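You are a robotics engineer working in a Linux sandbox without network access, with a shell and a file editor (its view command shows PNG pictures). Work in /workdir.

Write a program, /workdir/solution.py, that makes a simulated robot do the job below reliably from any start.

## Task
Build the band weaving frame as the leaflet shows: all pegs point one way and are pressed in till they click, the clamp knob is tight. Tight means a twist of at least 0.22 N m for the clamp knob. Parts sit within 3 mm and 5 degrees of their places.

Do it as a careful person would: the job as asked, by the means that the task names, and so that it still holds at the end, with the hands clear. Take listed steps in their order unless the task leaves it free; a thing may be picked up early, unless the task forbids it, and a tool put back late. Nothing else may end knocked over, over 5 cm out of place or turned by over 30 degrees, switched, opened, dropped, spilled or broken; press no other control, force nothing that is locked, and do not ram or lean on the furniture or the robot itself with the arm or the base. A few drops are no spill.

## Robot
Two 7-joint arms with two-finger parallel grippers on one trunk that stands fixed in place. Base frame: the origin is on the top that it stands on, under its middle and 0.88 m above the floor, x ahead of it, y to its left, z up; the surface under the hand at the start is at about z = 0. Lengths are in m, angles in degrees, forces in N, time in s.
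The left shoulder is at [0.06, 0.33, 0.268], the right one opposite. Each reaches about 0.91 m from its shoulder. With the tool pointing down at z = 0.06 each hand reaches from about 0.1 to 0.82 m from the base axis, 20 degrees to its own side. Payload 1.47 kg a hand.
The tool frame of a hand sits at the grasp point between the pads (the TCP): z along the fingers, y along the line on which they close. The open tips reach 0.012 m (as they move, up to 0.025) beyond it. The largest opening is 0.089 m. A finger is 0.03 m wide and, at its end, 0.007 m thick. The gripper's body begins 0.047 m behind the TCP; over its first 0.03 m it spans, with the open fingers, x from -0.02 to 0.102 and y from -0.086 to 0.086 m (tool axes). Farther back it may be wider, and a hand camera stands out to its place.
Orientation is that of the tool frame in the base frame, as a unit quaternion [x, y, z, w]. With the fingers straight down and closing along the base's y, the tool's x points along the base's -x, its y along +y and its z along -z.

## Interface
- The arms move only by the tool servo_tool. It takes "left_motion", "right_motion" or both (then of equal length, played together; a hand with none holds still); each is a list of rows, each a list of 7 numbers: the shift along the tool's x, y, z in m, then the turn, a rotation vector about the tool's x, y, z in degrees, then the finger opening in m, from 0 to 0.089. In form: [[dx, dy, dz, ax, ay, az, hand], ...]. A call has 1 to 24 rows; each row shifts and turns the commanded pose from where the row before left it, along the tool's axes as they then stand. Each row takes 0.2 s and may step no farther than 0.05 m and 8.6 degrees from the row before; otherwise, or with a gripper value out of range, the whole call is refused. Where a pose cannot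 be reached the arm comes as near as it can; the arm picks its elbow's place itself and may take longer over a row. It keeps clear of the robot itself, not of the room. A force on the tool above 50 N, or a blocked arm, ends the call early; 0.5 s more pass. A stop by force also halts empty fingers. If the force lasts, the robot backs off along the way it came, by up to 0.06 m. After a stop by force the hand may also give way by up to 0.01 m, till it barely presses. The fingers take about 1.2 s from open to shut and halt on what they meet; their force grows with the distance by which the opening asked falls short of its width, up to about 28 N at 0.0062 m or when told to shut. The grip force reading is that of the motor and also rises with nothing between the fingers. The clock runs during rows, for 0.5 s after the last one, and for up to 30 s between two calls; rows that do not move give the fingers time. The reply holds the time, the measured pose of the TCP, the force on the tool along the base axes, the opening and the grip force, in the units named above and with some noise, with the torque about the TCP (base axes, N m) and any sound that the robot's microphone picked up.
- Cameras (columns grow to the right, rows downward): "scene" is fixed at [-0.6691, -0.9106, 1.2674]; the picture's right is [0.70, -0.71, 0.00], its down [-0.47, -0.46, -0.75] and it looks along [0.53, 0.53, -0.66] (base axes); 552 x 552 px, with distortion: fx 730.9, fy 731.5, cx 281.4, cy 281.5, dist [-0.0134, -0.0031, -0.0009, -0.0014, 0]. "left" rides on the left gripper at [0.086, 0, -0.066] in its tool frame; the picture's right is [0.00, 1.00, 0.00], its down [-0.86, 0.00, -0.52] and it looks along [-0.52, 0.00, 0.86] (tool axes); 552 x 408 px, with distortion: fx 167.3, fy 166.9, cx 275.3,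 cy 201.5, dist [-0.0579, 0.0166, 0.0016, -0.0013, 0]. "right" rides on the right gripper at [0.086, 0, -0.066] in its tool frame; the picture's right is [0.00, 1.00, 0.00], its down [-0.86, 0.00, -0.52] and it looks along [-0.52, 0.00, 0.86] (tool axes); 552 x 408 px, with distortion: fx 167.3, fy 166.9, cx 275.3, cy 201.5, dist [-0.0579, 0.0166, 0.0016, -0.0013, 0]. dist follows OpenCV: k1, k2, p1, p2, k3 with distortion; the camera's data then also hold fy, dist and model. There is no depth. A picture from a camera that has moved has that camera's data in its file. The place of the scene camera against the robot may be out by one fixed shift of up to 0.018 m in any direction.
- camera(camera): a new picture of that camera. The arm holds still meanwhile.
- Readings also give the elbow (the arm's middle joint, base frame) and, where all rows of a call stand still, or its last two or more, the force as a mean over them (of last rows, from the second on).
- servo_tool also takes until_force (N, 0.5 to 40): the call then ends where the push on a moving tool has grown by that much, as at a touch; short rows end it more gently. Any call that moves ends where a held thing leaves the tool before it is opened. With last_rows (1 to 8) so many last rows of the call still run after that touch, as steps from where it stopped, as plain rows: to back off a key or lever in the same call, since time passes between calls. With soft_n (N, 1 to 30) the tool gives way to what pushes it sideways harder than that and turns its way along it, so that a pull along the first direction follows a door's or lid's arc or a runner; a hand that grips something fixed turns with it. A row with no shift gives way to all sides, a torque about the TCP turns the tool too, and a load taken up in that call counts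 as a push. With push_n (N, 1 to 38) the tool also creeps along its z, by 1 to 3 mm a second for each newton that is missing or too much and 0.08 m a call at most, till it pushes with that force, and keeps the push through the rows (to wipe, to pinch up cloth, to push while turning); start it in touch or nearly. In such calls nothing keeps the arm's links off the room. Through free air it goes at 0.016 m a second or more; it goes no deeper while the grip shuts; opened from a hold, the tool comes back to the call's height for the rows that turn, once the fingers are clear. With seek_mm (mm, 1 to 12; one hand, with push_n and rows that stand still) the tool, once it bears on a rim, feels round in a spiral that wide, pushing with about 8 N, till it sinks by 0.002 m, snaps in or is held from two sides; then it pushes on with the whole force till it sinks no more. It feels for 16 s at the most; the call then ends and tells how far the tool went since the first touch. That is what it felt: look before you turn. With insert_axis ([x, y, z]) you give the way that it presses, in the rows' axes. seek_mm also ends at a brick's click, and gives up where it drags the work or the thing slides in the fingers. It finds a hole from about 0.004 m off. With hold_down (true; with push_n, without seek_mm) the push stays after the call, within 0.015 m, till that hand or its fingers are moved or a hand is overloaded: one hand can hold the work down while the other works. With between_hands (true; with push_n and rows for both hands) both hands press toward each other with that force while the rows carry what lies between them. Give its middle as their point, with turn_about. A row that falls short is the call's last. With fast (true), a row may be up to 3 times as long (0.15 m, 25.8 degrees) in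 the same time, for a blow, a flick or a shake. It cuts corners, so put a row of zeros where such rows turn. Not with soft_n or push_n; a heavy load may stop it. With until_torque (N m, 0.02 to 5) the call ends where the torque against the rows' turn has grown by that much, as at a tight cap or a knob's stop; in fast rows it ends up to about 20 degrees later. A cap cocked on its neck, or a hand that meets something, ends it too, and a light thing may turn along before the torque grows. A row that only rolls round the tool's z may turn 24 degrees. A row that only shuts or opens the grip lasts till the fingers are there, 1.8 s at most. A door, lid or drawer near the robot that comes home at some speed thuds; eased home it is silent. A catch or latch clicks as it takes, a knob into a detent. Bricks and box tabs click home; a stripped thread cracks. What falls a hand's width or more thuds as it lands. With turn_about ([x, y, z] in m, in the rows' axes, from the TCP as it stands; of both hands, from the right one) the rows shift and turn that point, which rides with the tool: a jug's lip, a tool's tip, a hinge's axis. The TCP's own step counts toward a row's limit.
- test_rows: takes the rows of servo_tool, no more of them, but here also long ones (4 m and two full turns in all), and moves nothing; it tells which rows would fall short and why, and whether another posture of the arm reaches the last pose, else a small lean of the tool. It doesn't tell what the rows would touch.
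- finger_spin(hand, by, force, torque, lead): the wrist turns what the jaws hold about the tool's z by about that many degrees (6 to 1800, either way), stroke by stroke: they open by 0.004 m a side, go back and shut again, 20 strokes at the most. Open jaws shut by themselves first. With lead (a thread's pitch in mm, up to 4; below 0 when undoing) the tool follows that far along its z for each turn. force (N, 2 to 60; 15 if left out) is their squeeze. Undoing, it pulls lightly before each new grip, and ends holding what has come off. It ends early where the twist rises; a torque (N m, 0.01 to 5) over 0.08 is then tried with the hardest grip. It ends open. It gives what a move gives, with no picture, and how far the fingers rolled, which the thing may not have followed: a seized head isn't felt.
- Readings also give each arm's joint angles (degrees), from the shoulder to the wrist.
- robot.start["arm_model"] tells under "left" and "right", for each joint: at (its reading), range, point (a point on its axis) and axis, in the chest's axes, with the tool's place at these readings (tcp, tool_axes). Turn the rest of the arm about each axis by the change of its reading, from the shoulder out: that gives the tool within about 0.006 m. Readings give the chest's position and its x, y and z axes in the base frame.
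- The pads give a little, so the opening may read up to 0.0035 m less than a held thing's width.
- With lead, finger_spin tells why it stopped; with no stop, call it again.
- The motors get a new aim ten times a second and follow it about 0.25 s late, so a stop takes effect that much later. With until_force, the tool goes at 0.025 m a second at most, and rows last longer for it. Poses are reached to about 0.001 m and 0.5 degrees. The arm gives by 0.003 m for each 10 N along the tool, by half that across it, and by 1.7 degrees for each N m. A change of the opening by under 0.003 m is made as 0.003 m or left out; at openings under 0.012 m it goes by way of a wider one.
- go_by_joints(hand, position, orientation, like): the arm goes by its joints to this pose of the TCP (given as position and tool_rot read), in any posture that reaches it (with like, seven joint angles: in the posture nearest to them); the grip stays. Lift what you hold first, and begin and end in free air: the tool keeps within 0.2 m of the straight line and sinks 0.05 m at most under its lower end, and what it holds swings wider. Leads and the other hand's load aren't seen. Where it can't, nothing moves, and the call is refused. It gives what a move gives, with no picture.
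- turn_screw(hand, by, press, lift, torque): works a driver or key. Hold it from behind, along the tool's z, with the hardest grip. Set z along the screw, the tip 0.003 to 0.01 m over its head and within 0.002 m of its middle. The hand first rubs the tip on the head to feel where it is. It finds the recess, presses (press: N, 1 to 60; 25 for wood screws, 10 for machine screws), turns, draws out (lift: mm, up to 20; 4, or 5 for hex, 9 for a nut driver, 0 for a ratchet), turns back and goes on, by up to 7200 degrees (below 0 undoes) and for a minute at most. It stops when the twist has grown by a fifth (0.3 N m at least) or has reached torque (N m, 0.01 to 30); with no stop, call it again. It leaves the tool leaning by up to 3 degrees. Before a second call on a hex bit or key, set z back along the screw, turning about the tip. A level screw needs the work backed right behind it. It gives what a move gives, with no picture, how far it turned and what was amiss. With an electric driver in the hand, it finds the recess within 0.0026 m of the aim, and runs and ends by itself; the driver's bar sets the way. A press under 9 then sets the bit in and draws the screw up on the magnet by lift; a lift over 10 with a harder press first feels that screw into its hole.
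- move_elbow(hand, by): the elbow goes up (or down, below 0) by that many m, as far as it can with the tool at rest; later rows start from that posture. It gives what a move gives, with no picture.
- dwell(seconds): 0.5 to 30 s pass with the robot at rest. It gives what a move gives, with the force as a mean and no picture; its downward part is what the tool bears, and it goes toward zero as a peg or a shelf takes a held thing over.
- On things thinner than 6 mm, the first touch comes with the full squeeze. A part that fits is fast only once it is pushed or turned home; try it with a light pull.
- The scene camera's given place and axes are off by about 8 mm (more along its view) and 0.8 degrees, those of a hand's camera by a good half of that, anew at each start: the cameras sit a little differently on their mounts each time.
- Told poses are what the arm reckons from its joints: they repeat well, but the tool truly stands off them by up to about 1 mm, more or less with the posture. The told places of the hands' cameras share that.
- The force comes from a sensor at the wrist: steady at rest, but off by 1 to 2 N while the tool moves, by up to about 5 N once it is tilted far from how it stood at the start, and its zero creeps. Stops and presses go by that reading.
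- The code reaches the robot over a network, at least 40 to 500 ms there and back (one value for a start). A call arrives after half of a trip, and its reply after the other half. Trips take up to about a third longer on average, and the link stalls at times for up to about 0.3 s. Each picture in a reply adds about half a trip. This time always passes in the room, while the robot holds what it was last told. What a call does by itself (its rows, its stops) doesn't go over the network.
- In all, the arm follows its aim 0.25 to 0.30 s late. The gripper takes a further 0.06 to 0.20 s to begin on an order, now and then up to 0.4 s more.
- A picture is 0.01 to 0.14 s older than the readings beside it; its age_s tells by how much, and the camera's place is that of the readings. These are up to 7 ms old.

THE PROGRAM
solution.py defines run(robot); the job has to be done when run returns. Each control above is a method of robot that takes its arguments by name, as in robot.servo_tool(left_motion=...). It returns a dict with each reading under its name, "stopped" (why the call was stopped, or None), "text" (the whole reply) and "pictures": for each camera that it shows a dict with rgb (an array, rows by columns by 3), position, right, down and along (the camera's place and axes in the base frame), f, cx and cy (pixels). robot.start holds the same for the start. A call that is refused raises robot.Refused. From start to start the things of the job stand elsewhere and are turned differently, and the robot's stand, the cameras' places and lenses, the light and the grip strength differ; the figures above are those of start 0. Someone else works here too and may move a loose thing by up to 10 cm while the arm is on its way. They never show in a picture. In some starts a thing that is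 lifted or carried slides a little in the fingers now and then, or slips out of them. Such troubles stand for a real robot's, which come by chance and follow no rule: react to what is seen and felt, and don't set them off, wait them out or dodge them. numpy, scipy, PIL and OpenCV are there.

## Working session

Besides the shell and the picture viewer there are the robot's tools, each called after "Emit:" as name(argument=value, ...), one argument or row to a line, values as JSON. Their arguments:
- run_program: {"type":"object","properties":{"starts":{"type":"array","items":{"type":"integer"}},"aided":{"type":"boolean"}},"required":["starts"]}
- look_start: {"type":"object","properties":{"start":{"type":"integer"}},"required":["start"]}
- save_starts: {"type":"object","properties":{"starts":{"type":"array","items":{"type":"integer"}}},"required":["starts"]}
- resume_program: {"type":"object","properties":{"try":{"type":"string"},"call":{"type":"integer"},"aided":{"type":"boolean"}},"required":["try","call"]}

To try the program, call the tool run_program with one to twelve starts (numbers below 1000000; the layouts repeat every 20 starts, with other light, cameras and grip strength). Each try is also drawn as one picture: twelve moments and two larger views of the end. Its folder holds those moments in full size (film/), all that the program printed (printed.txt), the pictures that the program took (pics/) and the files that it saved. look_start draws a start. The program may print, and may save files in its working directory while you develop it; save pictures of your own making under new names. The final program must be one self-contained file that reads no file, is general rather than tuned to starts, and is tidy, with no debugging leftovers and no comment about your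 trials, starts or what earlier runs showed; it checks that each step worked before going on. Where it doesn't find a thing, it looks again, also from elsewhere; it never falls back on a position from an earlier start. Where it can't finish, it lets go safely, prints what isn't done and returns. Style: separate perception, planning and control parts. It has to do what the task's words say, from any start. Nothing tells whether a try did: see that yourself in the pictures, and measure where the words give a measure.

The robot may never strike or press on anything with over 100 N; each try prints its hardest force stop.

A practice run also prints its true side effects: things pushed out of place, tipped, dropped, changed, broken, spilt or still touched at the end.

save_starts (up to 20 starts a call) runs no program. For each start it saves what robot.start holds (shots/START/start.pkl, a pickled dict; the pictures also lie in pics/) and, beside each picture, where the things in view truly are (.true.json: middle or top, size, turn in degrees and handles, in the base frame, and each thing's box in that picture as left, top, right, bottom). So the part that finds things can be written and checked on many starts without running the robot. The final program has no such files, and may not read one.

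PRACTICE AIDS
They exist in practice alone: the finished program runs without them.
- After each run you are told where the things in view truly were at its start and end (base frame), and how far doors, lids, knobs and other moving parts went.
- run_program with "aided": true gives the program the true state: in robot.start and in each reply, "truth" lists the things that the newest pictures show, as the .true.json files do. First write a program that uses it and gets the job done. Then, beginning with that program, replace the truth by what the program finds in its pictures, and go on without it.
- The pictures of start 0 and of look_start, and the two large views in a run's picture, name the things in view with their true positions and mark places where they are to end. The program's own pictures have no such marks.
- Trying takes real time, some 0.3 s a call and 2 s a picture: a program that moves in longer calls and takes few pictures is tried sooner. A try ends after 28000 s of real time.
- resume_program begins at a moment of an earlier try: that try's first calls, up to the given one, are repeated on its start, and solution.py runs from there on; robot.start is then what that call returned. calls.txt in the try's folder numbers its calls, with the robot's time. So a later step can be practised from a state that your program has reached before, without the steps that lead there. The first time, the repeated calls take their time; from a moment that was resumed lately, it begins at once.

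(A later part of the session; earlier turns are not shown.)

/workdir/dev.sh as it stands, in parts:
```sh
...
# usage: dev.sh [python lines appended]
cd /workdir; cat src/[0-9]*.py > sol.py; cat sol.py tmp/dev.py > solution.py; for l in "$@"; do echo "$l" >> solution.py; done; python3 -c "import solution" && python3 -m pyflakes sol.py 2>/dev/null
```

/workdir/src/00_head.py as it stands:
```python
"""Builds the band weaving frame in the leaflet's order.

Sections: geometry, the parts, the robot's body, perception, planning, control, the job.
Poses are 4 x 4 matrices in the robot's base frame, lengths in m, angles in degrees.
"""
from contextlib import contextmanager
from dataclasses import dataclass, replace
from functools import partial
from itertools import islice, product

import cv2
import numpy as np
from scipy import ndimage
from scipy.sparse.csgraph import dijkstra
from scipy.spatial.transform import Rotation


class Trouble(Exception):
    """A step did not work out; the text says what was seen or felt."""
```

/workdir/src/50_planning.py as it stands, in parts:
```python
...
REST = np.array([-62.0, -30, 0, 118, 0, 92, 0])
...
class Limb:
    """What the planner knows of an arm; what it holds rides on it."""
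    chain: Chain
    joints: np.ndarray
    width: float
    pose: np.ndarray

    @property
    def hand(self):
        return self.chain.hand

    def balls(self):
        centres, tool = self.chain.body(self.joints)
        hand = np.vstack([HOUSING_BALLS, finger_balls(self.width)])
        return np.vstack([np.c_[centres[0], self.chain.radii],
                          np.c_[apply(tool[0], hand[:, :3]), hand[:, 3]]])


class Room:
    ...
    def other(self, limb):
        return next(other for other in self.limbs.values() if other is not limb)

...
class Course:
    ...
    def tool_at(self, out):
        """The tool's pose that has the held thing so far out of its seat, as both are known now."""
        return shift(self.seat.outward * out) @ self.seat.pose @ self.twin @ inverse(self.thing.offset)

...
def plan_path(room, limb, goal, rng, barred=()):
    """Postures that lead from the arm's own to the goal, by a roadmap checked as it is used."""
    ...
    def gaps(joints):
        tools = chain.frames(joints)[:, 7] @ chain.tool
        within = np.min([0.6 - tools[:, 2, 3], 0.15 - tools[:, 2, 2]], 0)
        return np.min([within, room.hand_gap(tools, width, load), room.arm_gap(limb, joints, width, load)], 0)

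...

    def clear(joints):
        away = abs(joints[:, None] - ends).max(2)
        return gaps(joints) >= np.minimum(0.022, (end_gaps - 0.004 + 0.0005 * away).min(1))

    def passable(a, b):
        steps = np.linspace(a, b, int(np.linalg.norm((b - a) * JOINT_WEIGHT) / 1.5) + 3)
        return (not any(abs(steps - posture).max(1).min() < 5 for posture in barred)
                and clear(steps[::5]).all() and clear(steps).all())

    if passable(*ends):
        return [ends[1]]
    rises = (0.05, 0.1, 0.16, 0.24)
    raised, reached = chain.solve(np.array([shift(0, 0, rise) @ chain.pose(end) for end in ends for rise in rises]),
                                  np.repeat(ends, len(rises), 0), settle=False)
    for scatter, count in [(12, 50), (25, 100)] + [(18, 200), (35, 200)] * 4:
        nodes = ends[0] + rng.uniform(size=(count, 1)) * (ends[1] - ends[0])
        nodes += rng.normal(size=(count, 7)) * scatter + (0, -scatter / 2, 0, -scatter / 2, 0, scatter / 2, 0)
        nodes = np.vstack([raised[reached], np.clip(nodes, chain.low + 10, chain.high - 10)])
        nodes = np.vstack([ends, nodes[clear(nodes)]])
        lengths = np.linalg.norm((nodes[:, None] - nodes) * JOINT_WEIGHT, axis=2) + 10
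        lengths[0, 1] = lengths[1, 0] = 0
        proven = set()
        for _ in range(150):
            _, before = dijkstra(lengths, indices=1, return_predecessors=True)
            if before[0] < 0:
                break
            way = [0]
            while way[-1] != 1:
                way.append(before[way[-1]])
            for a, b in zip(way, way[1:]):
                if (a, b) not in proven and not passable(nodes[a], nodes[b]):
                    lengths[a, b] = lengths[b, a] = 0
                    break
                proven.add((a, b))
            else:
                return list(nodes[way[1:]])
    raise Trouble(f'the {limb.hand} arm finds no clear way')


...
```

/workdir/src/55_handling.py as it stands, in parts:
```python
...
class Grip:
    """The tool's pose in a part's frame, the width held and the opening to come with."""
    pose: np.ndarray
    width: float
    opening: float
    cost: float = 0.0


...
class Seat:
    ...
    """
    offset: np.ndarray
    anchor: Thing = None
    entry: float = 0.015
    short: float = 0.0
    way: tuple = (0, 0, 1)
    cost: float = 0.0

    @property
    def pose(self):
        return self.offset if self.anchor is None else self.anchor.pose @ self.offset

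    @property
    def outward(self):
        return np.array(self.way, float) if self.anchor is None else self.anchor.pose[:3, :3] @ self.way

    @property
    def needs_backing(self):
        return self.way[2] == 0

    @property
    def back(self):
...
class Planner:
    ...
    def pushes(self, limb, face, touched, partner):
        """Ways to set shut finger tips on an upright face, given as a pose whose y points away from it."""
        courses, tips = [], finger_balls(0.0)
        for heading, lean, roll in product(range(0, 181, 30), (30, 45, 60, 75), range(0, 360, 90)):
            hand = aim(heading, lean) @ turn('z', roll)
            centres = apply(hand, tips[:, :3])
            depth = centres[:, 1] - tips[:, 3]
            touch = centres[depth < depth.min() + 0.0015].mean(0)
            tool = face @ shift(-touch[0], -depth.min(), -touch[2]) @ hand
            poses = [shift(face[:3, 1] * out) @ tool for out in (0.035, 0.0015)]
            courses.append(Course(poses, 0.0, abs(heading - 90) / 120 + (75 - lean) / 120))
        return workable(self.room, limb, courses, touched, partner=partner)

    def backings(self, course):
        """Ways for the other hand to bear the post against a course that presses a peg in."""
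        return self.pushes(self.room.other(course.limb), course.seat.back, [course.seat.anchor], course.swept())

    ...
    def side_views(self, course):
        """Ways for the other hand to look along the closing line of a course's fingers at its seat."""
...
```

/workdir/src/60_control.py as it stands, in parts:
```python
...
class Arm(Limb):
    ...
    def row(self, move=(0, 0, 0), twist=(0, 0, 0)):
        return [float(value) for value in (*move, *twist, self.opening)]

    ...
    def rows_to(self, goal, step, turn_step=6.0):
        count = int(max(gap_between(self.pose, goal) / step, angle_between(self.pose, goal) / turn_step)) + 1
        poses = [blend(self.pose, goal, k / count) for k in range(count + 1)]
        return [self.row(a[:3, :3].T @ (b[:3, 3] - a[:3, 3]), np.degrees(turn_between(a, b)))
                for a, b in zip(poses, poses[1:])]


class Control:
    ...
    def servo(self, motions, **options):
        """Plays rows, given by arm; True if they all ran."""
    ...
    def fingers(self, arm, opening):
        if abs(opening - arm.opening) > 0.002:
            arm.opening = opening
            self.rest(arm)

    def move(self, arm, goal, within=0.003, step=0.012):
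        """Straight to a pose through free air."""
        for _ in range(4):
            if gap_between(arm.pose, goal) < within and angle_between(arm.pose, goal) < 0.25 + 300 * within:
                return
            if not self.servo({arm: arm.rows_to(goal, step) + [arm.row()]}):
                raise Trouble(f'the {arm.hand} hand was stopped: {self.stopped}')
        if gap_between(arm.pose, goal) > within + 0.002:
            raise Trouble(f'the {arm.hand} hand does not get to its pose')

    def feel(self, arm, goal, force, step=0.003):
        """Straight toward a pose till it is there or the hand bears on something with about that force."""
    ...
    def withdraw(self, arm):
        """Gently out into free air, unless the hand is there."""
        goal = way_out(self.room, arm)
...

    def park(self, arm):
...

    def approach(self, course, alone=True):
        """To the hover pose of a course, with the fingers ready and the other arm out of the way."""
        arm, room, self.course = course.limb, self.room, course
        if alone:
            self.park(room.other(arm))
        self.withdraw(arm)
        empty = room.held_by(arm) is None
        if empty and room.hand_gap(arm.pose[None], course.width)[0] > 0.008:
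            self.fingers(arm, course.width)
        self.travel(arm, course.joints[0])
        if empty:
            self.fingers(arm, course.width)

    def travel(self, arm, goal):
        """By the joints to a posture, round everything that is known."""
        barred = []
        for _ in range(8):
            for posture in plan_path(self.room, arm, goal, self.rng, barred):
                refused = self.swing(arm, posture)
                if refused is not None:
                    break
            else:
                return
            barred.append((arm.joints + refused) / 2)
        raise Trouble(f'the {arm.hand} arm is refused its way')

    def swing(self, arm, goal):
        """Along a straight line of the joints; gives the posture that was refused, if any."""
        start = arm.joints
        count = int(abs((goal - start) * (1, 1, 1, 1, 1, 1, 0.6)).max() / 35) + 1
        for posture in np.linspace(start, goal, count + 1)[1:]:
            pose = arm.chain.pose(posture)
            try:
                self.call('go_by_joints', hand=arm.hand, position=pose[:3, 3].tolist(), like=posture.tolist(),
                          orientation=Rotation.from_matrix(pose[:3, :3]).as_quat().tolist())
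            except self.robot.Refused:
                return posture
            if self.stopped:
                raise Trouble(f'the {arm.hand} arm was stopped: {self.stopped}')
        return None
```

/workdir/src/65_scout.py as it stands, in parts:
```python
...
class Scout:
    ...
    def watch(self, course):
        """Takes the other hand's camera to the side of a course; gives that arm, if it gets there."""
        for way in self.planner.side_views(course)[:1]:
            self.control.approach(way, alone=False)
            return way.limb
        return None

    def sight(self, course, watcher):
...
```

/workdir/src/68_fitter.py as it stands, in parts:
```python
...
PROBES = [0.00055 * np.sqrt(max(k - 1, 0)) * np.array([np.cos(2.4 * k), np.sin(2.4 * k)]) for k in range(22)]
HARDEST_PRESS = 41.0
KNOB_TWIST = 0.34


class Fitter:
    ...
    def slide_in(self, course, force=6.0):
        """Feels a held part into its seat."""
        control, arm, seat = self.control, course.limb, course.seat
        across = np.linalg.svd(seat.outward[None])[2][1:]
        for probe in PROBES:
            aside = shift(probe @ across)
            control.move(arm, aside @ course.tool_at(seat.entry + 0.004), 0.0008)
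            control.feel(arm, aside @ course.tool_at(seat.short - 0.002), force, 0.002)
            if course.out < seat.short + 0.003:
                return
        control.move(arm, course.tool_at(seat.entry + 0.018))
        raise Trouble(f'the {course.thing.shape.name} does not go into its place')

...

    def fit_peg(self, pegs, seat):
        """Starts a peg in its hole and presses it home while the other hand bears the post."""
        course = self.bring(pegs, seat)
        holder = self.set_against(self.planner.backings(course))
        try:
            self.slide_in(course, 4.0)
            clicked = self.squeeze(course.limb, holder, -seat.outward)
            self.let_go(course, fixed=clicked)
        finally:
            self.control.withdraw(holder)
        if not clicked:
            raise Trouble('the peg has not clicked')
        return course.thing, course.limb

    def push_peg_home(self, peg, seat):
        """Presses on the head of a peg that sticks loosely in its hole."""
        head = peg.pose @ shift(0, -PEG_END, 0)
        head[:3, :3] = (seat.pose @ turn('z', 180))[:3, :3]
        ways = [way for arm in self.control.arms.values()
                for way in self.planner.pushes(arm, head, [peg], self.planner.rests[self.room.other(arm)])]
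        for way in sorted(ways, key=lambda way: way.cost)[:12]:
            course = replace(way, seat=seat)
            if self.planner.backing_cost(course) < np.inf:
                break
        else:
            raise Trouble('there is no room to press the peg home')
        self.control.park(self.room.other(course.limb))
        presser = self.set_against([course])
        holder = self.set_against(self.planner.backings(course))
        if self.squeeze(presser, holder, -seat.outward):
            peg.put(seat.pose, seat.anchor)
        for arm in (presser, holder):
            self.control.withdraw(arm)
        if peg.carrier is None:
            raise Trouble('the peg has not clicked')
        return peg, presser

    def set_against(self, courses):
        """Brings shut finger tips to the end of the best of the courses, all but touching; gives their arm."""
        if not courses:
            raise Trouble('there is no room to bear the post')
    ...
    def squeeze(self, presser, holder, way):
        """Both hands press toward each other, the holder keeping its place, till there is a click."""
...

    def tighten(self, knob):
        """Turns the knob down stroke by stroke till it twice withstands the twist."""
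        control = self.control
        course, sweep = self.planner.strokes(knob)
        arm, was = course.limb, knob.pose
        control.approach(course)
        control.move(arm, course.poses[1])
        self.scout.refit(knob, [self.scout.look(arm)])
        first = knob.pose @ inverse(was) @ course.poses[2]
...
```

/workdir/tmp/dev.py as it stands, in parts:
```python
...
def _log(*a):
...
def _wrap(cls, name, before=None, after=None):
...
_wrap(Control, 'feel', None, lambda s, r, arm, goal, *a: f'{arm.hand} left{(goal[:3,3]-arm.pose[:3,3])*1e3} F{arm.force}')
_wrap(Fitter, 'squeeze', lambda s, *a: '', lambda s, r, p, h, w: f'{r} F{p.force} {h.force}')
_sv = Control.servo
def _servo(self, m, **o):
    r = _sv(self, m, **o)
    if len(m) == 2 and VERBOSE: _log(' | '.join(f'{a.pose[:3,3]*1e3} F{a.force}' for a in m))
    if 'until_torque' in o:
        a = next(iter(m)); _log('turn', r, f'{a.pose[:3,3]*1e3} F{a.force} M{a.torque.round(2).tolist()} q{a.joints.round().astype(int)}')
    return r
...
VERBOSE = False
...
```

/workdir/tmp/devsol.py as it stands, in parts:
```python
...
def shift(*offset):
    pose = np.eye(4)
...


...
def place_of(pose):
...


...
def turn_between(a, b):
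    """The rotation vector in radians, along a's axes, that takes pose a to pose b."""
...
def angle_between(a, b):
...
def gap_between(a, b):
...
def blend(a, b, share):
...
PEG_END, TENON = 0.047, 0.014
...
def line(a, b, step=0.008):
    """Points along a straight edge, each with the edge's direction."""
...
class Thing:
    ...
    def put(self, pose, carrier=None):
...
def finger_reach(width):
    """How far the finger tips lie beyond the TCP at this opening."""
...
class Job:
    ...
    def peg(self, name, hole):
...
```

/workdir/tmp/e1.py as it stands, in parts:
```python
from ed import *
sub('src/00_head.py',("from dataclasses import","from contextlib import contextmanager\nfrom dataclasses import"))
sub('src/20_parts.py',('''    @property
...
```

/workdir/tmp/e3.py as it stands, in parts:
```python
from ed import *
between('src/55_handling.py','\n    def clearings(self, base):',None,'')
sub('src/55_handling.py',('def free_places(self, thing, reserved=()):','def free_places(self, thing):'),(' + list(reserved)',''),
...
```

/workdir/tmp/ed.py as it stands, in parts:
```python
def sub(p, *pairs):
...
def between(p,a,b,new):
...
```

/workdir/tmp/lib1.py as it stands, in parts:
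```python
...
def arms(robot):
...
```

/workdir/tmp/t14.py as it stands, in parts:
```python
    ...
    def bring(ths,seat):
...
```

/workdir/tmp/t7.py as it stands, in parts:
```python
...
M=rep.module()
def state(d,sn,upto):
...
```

```bash
cd /workdir/tmp; cat > e4.py <<'EOF'
from ed import *
sub('src/00_head.py',("import dataclass, replace","import dataclass, field, replace"))
sub('src/50_planning.py',('''    """What the planner knows of an arm; what it holds rides on it."""''','''    """What the planner knows of an arm; what it holds rides on it. Its trail lists the postures
    that it has lately come through."""'''),
('''    pose: np.ndarray

    @property
    def hand''','''    pose: np.ndarray
    trail: list = field(default_factory=list)

    @property
    def hand'''),
('''    def clear(joints):
        away = abs(joints[:, None] - ends).max(2)
        return gaps(joints) >= np.minimum(0.022, (end_gaps - 0.004 + 0.0005 * away).min(1))

    def passable(a, b):
''','''    def clear(joints, margin):
        away = abs(joints[:, None] - ends).max(2)
        return gaps(joints) >= np.minimum(margin, (end_gaps - 0.004 + 0.0005 * away).min(1))

    def passable(a, b, margin):
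'''),
("and clear(steps[::5]).all() and clear(steps).all())","and clear(steps[::5], margin).all() and clear(steps, margin).all())"),
("    if passable(*ends):","    if passable(*ends, 0.022):"),
('''    for scatter, count in [(12, 50), (25, 100)] + [(18, 200), (35, 200)] * 4:
''','''    known = np.vstack([raised[reached], REST, *limb.trail])
    for margin, (scatter, count) in product((0.022, 0.015), ((0, 0), (12, 50), (25, 100), (18, 200), (35, 200))):
'''),
('''        nodes = np.vstack([raised[reached], np.clip(nodes, chain.low + 10, chain.high - 10)])
        nodes = np.vstack([ends, nodes[clear(nodes)]])
''','''        nodes = np.vstack([known, np.clip(nodes, chain.low + 10, chain.high - 10)])
        nodes = np.vstack([ends, nodes[clear(nodes, margin)]])
'''),
("not passable(nodes[a], nodes[b]):","not passable(nodes[a], nodes[b], margin):"))
sub('src/55_handling.py',('''            touch = centres[depth < depth.min() + 0.0015].mean(0)
''','''            if tips[depth < depth.min() + 0.004, 2].min() < finger_reach(0.0) - 0.022:
                continue
            touch = centres[depth < depth.min() + 0.0015].mean(0)
'''),("for out in (0.035, 0.0015)]","for out in (0.035, 0.003)]"))
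sub('src/60_control.py',('''            if not self.servo({arm: arm.rows_to(goal, step) + [arm.row()]}):
''','''            share = 0.6 if gap_between(arm.pose, goal) < 0.0025 else 1.0
            if not self.servo({arm: arm.rows_to(blend(arm.pose, goal, share), step) + [arm.row()]}):
'''),
('''        if alone:
            self.park(room.other(arm))
''','''        if alone:
            try:
                self.park(room.other(arm))
            except Trouble:
                self.park(arm)
                self.park(room.other(arm))
'''),
('''    def travel(self, arm, goal):''','''    def approach_any(self, courses):
        """Beside the other arm as it stands, to the first of the courses that there is a way to."""
        for course in courses[:4]:
            try:
                self.approach(course, alone=False)
                return course
            except NoWay:
                continue
        return None

    def travel(self, arm, goal):'''),
("raise Trouble(f'the {arm.hand} arm is refused its way')","raise NoWay(f'the {arm.hand} arm is refused its way')"),
('''        start = arm.joints
''','''        start = arm.joints
        arm.trail = [posture for posture in arm.trail if abs(posture - start).max() > 4][-20:] + [start]
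'''),("            except Trouble:\n                self.park(arm)","            except NoWay:\n                self.park(arm)"))
sub('src/50_planning.py',("raise Trouble(f'the {limb.hand} arm finds no clear way')","raise NoWay(f'the {limb.hand} arm finds no clear way')"))
sub('src/00_head.py',('''what was seen or felt."""
''','''what was seen or felt."""


class NoWay(Trouble):
    """An arm finds no way to a posture, and stands in free air."""
'''))
sub('src/65_scout.py',('''        for way in self.planner.side_views(course)[:1]:
            self.control.approach(way, alone=False)
            return way.limb
        return None
''','''        way = self.control.approach_any(self.planner.side_views(course))
        return way and way.limb
'''))
sub('src/68_fitter.py',('''HARDEST_PRESS = 41.0
KNOB_TWIST = 0.34

''','''BESIDE_THE_HOLE = np.array([0.007, 0])
LIGHT_PRESS, HARDEST_PRESS = 2.5, 41.0
KNOB_TWIST = 0.34


class Clamp:
    """Two hands that close in on a post from both sides, each keeping to its line, so that the
    loose frame feels next to nothing of the force between them."""

    def __init__(self, control, presser, holder, way):
        self.control, self.presser, self.holder, self.way = control, presser, holder, way
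        self.inward = {presser: way, holder: -way}
        control.servo({arm: [arm.row()] * 3 for arm in self.inward})
        self.free = {arm: arm.force for arm in self.inward}
        self.lines = {arm: arm.pose for arm in self.inward}
        control.heard = ''

    @property
    def span(self):
        return (place_of(self.holder.pose) - place_of(self.presser.pose)) @ self.way

    @property
    def forces(self):
        return np.array([(self.free[arm] - arm.force) @ inward for arm, inward in self.inward.items()])

    @property
    def clicked(self):
        return 'snap' in self.control.heard or 'click' in self.control.heard

    def astray(self, arm):
        """How far a hand is off its line."""
        off = place_of(arm.pose) - place_of(self.lines[arm])
        return off - self.way * (off @ self.way)

    def step(self, advances):
        rows = {}
        for (arm, inward), advance in zip(self.inward.items(), advances):
            load = arm.force - self.free[arm]
            aside = np.clip(0.0001 * (load - self.way * (load @ self.way)) - 0.4 * self.astray(arm), -0.001, 0.001)
            twist = 0.3 * np.degrees(turn_between(arm.pose, self.lines[arm]))
            rows[arm] = [arm.row(arm.pose[:3, :3].T @ (inward * advance + aside), twist)] + [arm.row()] * 2
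        if not self.control.servo(rows):
            raise Trouble(f'the hands were stopped at the post: {self.control.stopped}')

    def close(self, force, travel):
        """Till both press with the force or there is a click; False if they come nearer by the
        travel, or get off their lines, before that."""
        least = self.span - travel
        for _ in range(70):
            forces = self.forces
            if self.clicked or forces.min() >= force or forces.max() >= force + 3:
                return True
            if self.span < least or any(np.linalg.norm(self.astray(arm)) > 0.004 for arm in self.inward):
                break
            lead = forces - forces[::-1]
            self.step(np.clip(0.0012 + 0.00007 * forces.min() - 0.0011 * lead, -0.001, 0.0025))
        return False

    def ease(self):
        for _ in range(10):
            if self.forces.max() > 1.5:
                self.step(-0.0005 * np.clip(self.forces, 0, 10))

'''))
between('src/68_fitter.py','    def fit_peg(self','    def push_peg_home','''    def fit_peg(self, pegs, seat):
        """Starts a peg in its hole and presses it home while the other hand bears the post."""
        control = self.control
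        course = self.bring(pegs, seat)
        presser, holder = course.limb, self.set_against(self.planner.backings(course))
        clamp = Clamp(control, presser, holder, -seat.outward)
        try:
            self.start_peg(course, clamp)
            clamp.lines[presser] = presser.pose
            clamp.close(HARDEST_PRESS, TENON + 0.003)
            clamp.ease()
            course.thing.put(seat.pose, seat.anchor if clamp.clicked else None)
            control.fingers(presser, course.grip.opening)
        finally:
            control.withdraw(holder)
            with suppress(NoWay):
                control.park(holder)
            control.withdraw(presser)
        if not clamp.clicked:
            raise Trouble('the peg has not clicked')
        return course.thing, presser

    def start_peg(self, course, clamp):
        """Touches the post beside the hole, then feels for where the peg goes in farther than that."""
        across, rim = course.seat.across, None
        for probe in (BESIDE_THE_HOLE, *PROBES):
            clamp.lines[course.limb] = shift(probe @ across) @ course.tool_at(TENON + 0.005)
            self.control.move(course.limb, clamp.lines[course.limb], 0.0012)
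            met = clamp.close(LIGHT_PRESS, 0.016 if rim is None else clamp.span - rim + TENON)
            if rim is not None and clamp.span < rim - 0.0028:
                return
            if rim is None:
                rim = clamp.span
            clamp.step((-0.007, -0.002))
            if not met:
                break
        self.control.move(course.limb, course.tool_at(TENON + 0.018))
        raise Trouble(f'the {course.thing.shape.name} does not find its hole')

''')
between('src/68_fitter.py','''        if self.squeeze(presser, holder, -seat.outward):''','    def tighten(self','''        clamp = Clamp(self.control, presser, holder, -seat.outward)
        clamp.close(HARDEST_PRESS, TENON + 0.014)
        clamp.ease()
        if clamp.clicked:
            peg.put(seat.pose, seat.anchor)
        for arm in (holder, presser):
            self.control.withdraw(arm)
            with suppress(NoWay):
                self.control.park(holder)
        if not clamp.clicked:
            raise Trouble('the peg has not clicked')
        return peg, presser

    def set_against(self, courses):
        """Brings shut finger tips to the end of one of the courses, all but touching; gives their arm."""
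        course = self.control.approach_any(courses)
        if course is None:
            raise Trouble('there is no room for a hand at the post')
        self.control.move(course.limb, course.poses[1])
        self.control.feel(course.limb, course.poses[-1], 4, 0.003)
        return course.limb

''')
sub('src/68_fitter.py',('''        across = np.linalg.svd(seat.outward[None])[2][1:]
        for probe in PROBES:
            aside = shift(probe @ across)''','''        for probe in PROBES:
            aside = shift(probe @ seat.across)'''),("course.tool_at(seat.entry + 0.004), 0.0008)","course.tool_at(seat.entry + 0.004), 0.001)"),
 ("        across, rim = course.seat.across, None\n","        rim = None\n"),("shift(probe @ across) @ course.tool_at(TENON","shift(probe @ course.seat.across) @ course.tool_at(TENON"))
sub('src/55_handling.py',('''    @property
    def needs_backing''','''    @property
    def across(self):
        return np.linalg.svd(self.outward[None])[2][1:]

    @property
    def needs_backing'''))
sub('src/00_head.py',("import contextmanager","import contextmanager, suppress"))
sub('tmp/dev.py',("_wrap(Fitter, 'squeeze', lambda s, *a: '', lambda s, r, p, h, w: f'{r} F{p.force} {h.force}')",
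"_wrap(Clamp, 'close', None, lambda s, r, f, t: f'{f} {r} click {s.clicked} span {s.span*1e3:.1f} F{s.forces} astray{s.astray(s.presser)*1e3}')\n_wrap(Clamp, 'step', None, lambda s, r, a: f'span {s.span*1e3:.1f} F{s.forces} astray{s.astray(s.presser)*1e3}{s.astray(s.holder)*1e3} tilt {angle_between(s.presser.pose, s.lines[s.presser]):.1f} lat{s.presser.force-s.free[s.presser]}')"),
("    if len(m) == 2 and VERBOSE: _log(' | '.join(f'{a.pose[:3,3]*1e3} F{a.force}' for a in m))\n",""))
EOF
python3 e4.py; cd ..; ./dev.sh; cd tmp; cat > t15.py <<'EOF'
from t7 import *
np.set_printoptions(precision=3)
for d,sn in (('029_start1',227),('029_start17',250)):
    job,rec=state(d,sn,sn); room=job.room
    last={h:None for h in M.HANDS}
    for n,name,kw,r in rec:
        if n>sn or not isinstance(r,dict) or name=='camera': continue
        if name=='go_by_joints': job.control.arms[kw['hand']].trail.append(last[kw['hand']])
        for h in M.HANDS: last[h]=np.array(r[h+'_joint angles'])
    del rec
    for h,a in job.control.arms.items():
        a.trail=a.trail[-20:]; t0=time.time()
        try: print(d,h,len(M.plan_path(room,a,M.REST,np.random.default_rng(0))))
        except M.Trouble as e: print('   ',e)
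        print('   ',time.time()-t0)
EOF
python3 t15.py; python3 t14.py 029_start17 2>&1 | grep -E 'back|TROUBLE|post' | cut -c1-150
```

```text
029_start1 left 3
    0.608950138092041
029_start1 right 2
    7.232770681381226
029_start17 left 5
    0.7974550724029541
    the right arm finds no clear way
    9.856928825378418
short post
tall post
short post 0
      back 2 left c0.59 at[ 237 -111  100] z[0.45, 0.21, -0.87] q[ 80  17   0 119 -35  57 -52]
short post 1
      back 6 right c1.05 at[ 233 -104  144] z[0.7, -0.06, -0.71] q[ 81 -33   1 169 -56  57 -55]
short post 2
      back 7 left c0.54 at[ 233 -104  194] z[0.7, -0.06, -0.71] q[ 85  -1   0 132 -57  56 -63]
tall post 0
      back 3 left c0.95 at[183   3  91] z[0.41, 0.58, -0.71] q[ 86  17   0 124 -27  78 -24]
tall post 1
      back 9 right c0.82 at[178  10 138] z[0.5, 0.71, -0.5] q[  64  -27   14  170 -142   25 -109]
tall post 2
      back 2 right c1.65 at[182   2 177] z[0.5, 0.71, -0.5] q[  61  -37   11  169 -137   14  -28]
tall post 3
      back 1 left c1.37 at[182   2 223] z[0.5, 0.71, -0.5] q[ 90  16   1 109 -30 108 152]
```

```bash
cd /workdir; ls; wc -l src/*.py; ls runs | tail -12
```

```text
build.sh
dev.sh
pics
runs
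shots
sol.py
solution.py
src
start0
tmp
    23 src/00_head.py
   115 src/10_geometry.py
   226 src/20_parts.py
   159 src/30_body.py
   456 src/40_perception.py
   273 src/50_planning.py
   318 src/55_handling.py
   175 src/60_control.py
   199 src/65_scout.py
   275 src/68_fitter.py
   115 src/70_job.py
  2334 total
026_start0
026_start1
026_start17
026_start4
027_start1
027_start17
027_start4
028_start1
029_start1
029_start17
029_start4
029_start9
```

```bash
cd /workdir; cat src/68_fitter.py
```

```text
# ======================================================================================
# Control: taking parts up and putting them in
# ======================================================================================

# Where to feel for a hole that is not found at once, across the way in.
PROBES = [0.00055 * np.sqrt(max(k - 1, 0)) * np.array([np.cos(2.4 * k), np.sin(2.4 * k)]) for k in range(22)]
BESIDE_THE_HOLE = np.array([0.007, 0])
LIGHT_PRESS, HARDEST_PRESS = 2.5, 41.0
KNOB_TWIST = 0.34


class Clamp:
    """Two hands that close in on a post from both sides, each keeping to its line, so that the
    loose frame feels next to nothing of the force between them."""

    def __init__(self, control, presser, holder, way):
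        self.control, self.presser, self.holder, self.way = control, presser, holder, way
        self.inward = {presser: way, holder: -way}
        control.servo({arm: [arm.row()] * 3 for arm in self.inward})
        self.free = {arm: arm.force for arm in self.inward}
        self.lines = {arm: arm.pose for arm in self.inward}
        control.heard = ''

    @property
    def span(self):
        return (place_of(self.holder.pose) - place_of(self.presser.pose)) @ self.way

    @property
    def forces(self):
        return np.array([(self.free[arm] - arm.force) @ inward for arm, inward in self.inward.items()])

    @property
    def clicked(self):
        return 'snap' in self.control.heard or 'click' in self.control.heard

    def astray(self, arm):
        """How far a hand is off its line."""
        off = place_of(arm.pose) - place_of(self.lines[arm])
        return off - self.way * (off @ self.way)

    def step(self, advances):
        rows = {}
        for (arm, inward), advance in zip(self.inward.items(), advances):
            load = arm.force - self.free[arm]
            aside = np.clip(0.0001 * (load - self.way * (load @ self.way)) - 0.4 * self.astray(arm), -0.001, 0.001)
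            twist = 0.3 * np.degrees(turn_between(arm.pose, self.lines[arm]))
            rows[arm] = [arm.row(arm.pose[:3, :3].T @ (inward * advance + aside), twist)] + [arm.row()] * 2
        if not self.control.servo(rows):
            raise Trouble(f'the hands were stopped at the post: {self.control.stopped}')

    def close(self, force, travel):
        """Till both press with the force or there is a click; False if they come nearer by the
        travel, or get off their lines, before that."""
        least = self.span - travel
        for _ in range(70):
            forces = self.forces
            if self.clicked or forces.min() >= force or forces.max() >= force + 3:
                return True
            if self.span < least or any(np.linalg.norm(self.astray(arm)) > 0.004 for arm in self.inward):
                break
            lead = forces - forces[::-1]
            self.step(np.clip(0.0012 + 0.00007 * forces.min() - 0.0011 * lead, -0.001, 0.0025))
        return False

    def ease(self):
        for _ in range(10):
            if self.forces.max() > 1.5:
                self.step(-0.0005 * np.clip(self.forces, 0, 10))


class Fitter:
    """The hands' work on the parts."""

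    def __init__(self, control, planner, scout):
        self.control, self.planner, self.scout, self.room = control, planner, scout, control.room

    def pick(self, course):
        """Takes a thing up, after a last look at it."""
        control, arm, thing, grip = self.control, course.limb, course.thing, course.grip
        control.approach(course)
        control.move(arm, course.poses[1])
        if not self.scout.confirm(thing, [self.scout.look(arm)]):
            raise Trouble(f'the {thing.shape.name} is not where it was')
        goal = thing.pose @ course.twin @ grip.pose
        if gap_between(goal, course.poses[-1]) > 0.008 or angle_between(goal, course.poses[-1]) > 8:
            raise Trouble(f'the {thing.shape.name} has shifted')
        control.move(arm, shift(0, 0, 0.04) @ goal, 0.001)
        control.feel(arm, goal, 6)
        if gap_between(arm.pose, goal) > 0.004:
            raise Trouble(f'the hand meets something on its way to the {thing.shape.name}')
        control.fingers(arm, 0.0)
        if not -0.0036 < arm.width - grip.width < 0.002:
            width = arm.width
            control.fingers(arm, grip.opening)
            raise Trouble(f'the fingers shut to {width * 1000:.0f} mm, which is not the {thing.shape.name}')
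        miss = (inverse(arm.pose) @ goal)[:3, 3] * (1, 0, 1)
        thing.put(arm.pose @ shift(miss) @ inverse(grip.pose), arm)
        control.move(arm, shift(0, 0, 0.02) @ arm.pose, step=0.005)
        control.move(arm, course.poses[0])

    def grip_on(self, thing):
        width = thing.carrier.width
        return Grip(inverse(thing.offset), width, width + (0.026 if thing.shape is BASE else 0.016))

    def bring(self, things, seat):
        """Brings one of the things before the seat, by way of a stopover if need be; gives its course."""
        for _ in range(6):
            thing = next((thing for thing in things if isinstance(thing.carrier, Limb)), None)
            place = seat
            if thing is None:
                pick, place = self.planner.first_pick(things, seat)
                self.pick(pick)
                thing = pick.thing
            course = self.planner.onward(thing, self.grip_on(thing), self.planner.places_for(thing, place, seat))
            self.control.approach(course)
            if self.line_up(course):
                if course.seat is seat:
                    return course
                self.lay_down(course)
                things = [thing]
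        raise Trouble(f'the {things[0].shape.name} does not get to its place')

    def line_up(self, course):
        """Sets a held part right before its seat; False if it has slid so far that the course is void."""
        arm, seat = course.limb, course.seat
        watcher = None if seat.anchor is None or seat.anchor.shape is TRAY else self.scout.watch(course)
        for _ in range(3):
            self.scout.sight(course, watcher)
            planned, now = course.poses[-1], course.tool_at(seat.short)
            if gap_between(planned, now) > 0.008 or angle_between(planned, now) > 4:
                return False
            lead = course.tool_at(seat.entry + 0.012)
            near = gap_between(arm.pose, lead) < 0.012 and angle_between(arm.pose, lead) < 2
            self.control.move(arm, lead, 0.001)
            if near:
                break
        return True

    def slide_in(self, course, force=6.0):
        """Feels a held part into its seat."""
        control, arm, seat = self.control, course.limb, course.seat
        for probe in PROBES:
            aside = shift(probe @ seat.across)
            control.move(arm, aside @ course.tool_at(seat.entry + 0.004), 0.001)
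            control.feel(arm, aside @ course.tool_at(seat.short - 0.002), force, 0.002)
            if course.out < seat.short + 0.003:
                return
        control.move(arm, course.tool_at(seat.entry + 0.018))
        raise Trouble(f'the {course.thing.shape.name} does not go into its place')

    def let_go(self, course, fixed):
        """Opens the fingers on a part in its seat; a fixed one rides on its anchor from then on."""
        course.thing.put(course.seat.pose, course.seat.anchor if fixed else None)
        self.control.fingers(course.limb, course.grip.opening)
        self.control.withdraw(course.limb)

    def lay_down(self, course):
        self.slide_in(course)
        self.let_go(course, fixed=False)

    def fit_part(self, thing, seat):
        course = self.bring([thing], seat)
        self.slide_in(course)
        self.let_go(course, fixed=True)
        return course.limb

    def fit_peg(self, pegs, seat):
        """Starts a peg in its hole and presses it home while the other hand bears the post."""
        control = self.control
        course = self.bring(pegs, seat)
        presser, holder = course.limb, self.set_against(self.planner.backings(course))
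        clamp = Clamp(control, presser, holder, -seat.outward)
        try:
            self.start_peg(course, clamp)
            clamp.lines[presser] = presser.pose
            clamp.close(HARDEST_PRESS, TENON + 0.003)
            clamp.ease()
            course.thing.put(seat.pose, seat.anchor if clamp.clicked else None)
            control.fingers(presser, course.grip.opening)
        finally:
            control.withdraw(holder)
            with suppress(NoWay):
                control.park(holder)
            control.withdraw(presser)
        if not clamp.clicked:
            raise Trouble('the peg has not clicked')
        return course.thing, presser

    def start_peg(self, course, clamp):
        """Touches the post beside the hole, then feels for where the peg goes in farther than that."""
        rim = None
        for probe in (BESIDE_THE_HOLE, *PROBES):
            clamp.lines[course.limb] = shift(probe @ course.seat.across) @ course.tool_at(TENON + 0.005)
            self.control.move(course.limb, clamp.lines[course.limb], 0.0012)
            met = clamp.close(LIGHT_PRESS, 0.016 if rim is None else clamp.span - rim + TENON)
            if rim is not None and clamp.span < rim - 0.0028:
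                return
            if rim is None:
                rim = clamp.span
            clamp.step((-0.007, -0.002))
            if not met:
                break
        self.control.move(course.limb, course.tool_at(TENON + 0.018))
        raise Trouble(f'the {course.thing.shape.name} does not find its hole')

    def push_peg_home(self, peg, seat):
        """Presses on the head of a peg that sticks loosely in its hole."""
        head = peg.pose @ shift(0, -PEG_END, 0)
        head[:3, :3] = (seat.pose @ turn('z', 180))[:3, :3]
        ways = [way for arm in self.control.arms.values()
                for way in self.planner.pushes(arm, head, [peg], self.planner.rests[self.room.other(arm)])]
        for way in sorted(ways, key=lambda way: way.cost)[:12]:
            course = replace(way, seat=seat)
            if self.planner.backing_cost(course) < np.inf:
                break
        else:
            raise Trouble('there is no room to press the peg home')
        self.control.park(self.room.other(course.limb))
        presser = self.set_against([course])
        holder = self.set_against(self.planner.backings(course))
        clamp = Clamp(self.control, presser, holder, -seat.outward)
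        clamp.close(HARDEST_PRESS, TENON + 0.014)
        clamp.ease()
        if clamp.clicked:
            peg.put(seat.pose, seat.anchor)
        for arm in (holder, presser):
            self.control.withdraw(arm)
            with suppress(NoWay):
                self.control.park(holder)
        if not clamp.clicked:
            raise Trouble('the peg has not clicked')
        return peg, presser

    def set_against(self, courses):
        """Brings shut finger tips to the end of one of the courses, all but touching; gives their arm."""
        course = self.control.approach_any(courses)
        if course is None:
            raise Trouble('there is no room for a hand at the post')
        self.control.move(course.limb, course.poses[1])
        self.control.feel(course.limb, course.poses[-1], 4, 0.003)
        return course.limb

    def tighten(self, knob):
        """Turns the knob down stroke by stroke till it twice withstands the twist."""
        control = self.control
        course, sweep = self.planner.strokes(knob)
        arm, was = course.limb, knob.pose
        control.approach(course)
        control.move(arm, course.poses[1])
        self.scout.refit(knob, [self.scout.look(arm)])
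        first = knob.pose @ inverse(was) @ course.poses[2]
        control.feel(arm, first, 6)
        if gap_between(arm.pose, first) > 0.003:
            raise Trouble('the hand meets something on its way to the knob')
        withstood = 0
        for _ in range(4000 // sweep + 4):
            control.move(arm, first, 0.001)
            control.fingers(arm, 0.0)
            if abs(arm.width - course.grip.width) > 0.004:
                control.fingers(arm, course.width)
                raise Trouble('the knob is not between the fingers')
            roll = 4 if withstood else 12
            rows = [arm.row((0, 0, PITCH * roll / 360), (0, 0, roll))] * (sweep // roll)
            ran = control.servo({arm: rows}, until_torque=KNOB_TWIST)
            turned = (np.degrees(turn_between(first, arm.pose)[2]) + 30) % 360 - 30
            control.fingers(arm, course.width)
            withstood = 0 if ran else withstood + 1
            if withstood >= 2 and turned < 20:
                control.withdraw(arm)
                return arm
            count = int(abs(turned) / 20) + 1
            control.servo({arm: [arm.row(twist=(0, 0, -turned / count))] * count})
        raise Trouble('the knob does not get tight')
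```

```bash
cd /workdir; cat src/70_job.py
```

```text
# ======================================================================================
# The job
# ======================================================================================

TRIES = 6


class Job:
    """The leaflet's steps in their order, each checked and, if need be, done again."""

    def __init__(self, robot):
        self.control = Control(robot)
        self.room = self.control.room
        self.planner = Planner(self.room)
        self.scout = Scout(self.control, self.planner)
        self.fitter = Fitter(self.control, self.planner, self.scout)
        self.surveyed = False
        self.steps = [('setting the base before the robot', self.set_base)]
        self.steps += [(f'the {name}', partial(self.mount, POSTS[name], seat, MORTISE_DEPTH))
                       for name, seat in POST_SEAT.items()]
        self.steps += [(f'peg {hole + 1} of the {name}', partial(self.peg, name, hole))
                       for name in POSTS for hole in range(len(HOLES[name]))]
        self.steps += [
            ('the tension block', partial(self.mount, BLOCK, BLOCK_SEAT, STUD_TOP - RAIL_TOP)),
            ('the washer', partial(self.mount, WASHER, WASHER_SEAT, STUD_TOP - WASHER_SEAT[2, 3], 0.0095)),
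            ('the clamp knob', partial(self.mount, KNOB, shift(0, 0, THREAD) @ KNOB_SEAT,
                                       STUD_TOP - THREAD - KNOB_SEAT[2, 3])),
            ('tightening the knob', self.tighten)]

    @property
    def base(self):
        return self.room.of_shape(BASE)[0]

    def set_base(self):
        base, fitter = self.base, self.fitter
        place = self.planner.work_places(base)[0] if base.carrier else self.planner.work_place(base)
        if place is not None:
            course = fitter.bring([base], place)
            fitter.lay_down(course)
            self.scout.refit(base, [self.scout.look(course.limb)])

    def check(self, thing, arm):
        if not self.scout.in_place(thing, [arm] if arm else []):
            thing.put(thing.pose)
            raise Trouble(f'the {thing.shape.name} is not seen in its place')

    def mount(self, shape, offset, entry, short=0.0):
        """Sets a part that only has to be slid home on the base."""
        thing, = self.room.of_shape(shape)
        seat, arm = Seat(offset, self.base, entry, short), None
        if not isinstance(thing.carrier, Limb) and gap_between(thing.pose, seat.pose) < 0.004:
            thing.put(seat.pose, self.base)
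        else:
            arm = self.fitter.fit_part(thing, seat)
        self.check(thing, arm)

    def peg(self, name, hole):
        post, = self.room.of_shape(POSTS[name])
        seat = Seat(peg_seat(HOLES[name][hole]), post, TENON, 0.003, (0, -1, 0))
        shape = DARK_PEG if (name, hole) == ('short post', 1) else WARP_PEG
        pegs = [peg for peg in self.room.of_shape(shape) if not isinstance(peg.carrier, Thing)]
        started = [peg for peg in pegs if peg.carrier is None and gap_between(peg.pose, seat.pose) < TENON]
        if any(peg.carrier is post and gap_between(peg.pose, seat.pose) < 0.004 for peg in self.room.of_shape(shape)):
            return
        peg, arm = self.fitter.push_peg_home(started[0], seat) if started else self.fitter.fit_peg(pegs, seat)
        self.check(peg, arm)

    def tighten(self):
        knob, = self.room.of_shape(KNOB)
        knob.put(self.base.pose @ shift(0, 0, THREAD) @ KNOB_SEAT, self.base)
        arm = self.fitter.tighten(knob)
        knob.offset = KNOB_SEAT
        self.check(knob, arm)

    def attempt(self, name, step):
        """Does a step; after trouble it takes stock of the bench and begins the step again."""
        for _ in range(TRIES):
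            try:
                if not self.surveyed:
                    for arm in self.control.arms.values():
                        self.control.withdraw(arm)
                    self.scout.survey()
                    self.surveyed = True
                step()
                return True
            except Trouble as trouble:
                print(f'{name}: {trouble}')
                self.surveyed = False
                self.room.shun(self.control.course)
        return False

    def clear_hands(self):
        """Lays down whatever is still held, and takes both arms out of the way."""
        for arm in self.control.arms.values():
            try:
                thing = self.room.held_by(arm)
                if thing is not None:
                    course = self.planner.onward(thing, self.fitter.grip_on(thing), self.planner.free_places(thing))
                    self.control.approach(course)
                    self.fitter.lay_down(course)
                self.control.park(arm)
            except Trouble as trouble:
                print(f'clearing the {arm.hand} hand: {trouble}')

    def run(self):
        while self.steps and self.attempt(*self.steps[0]):
            self.steps.pop(0)
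        self.clear_hands()
        print('Not done: ' + ', '.join(name for name, _ in self.steps) + '.' if self.steps else 'The frame is built.')


def run(robot):
    Job(robot).run()
```

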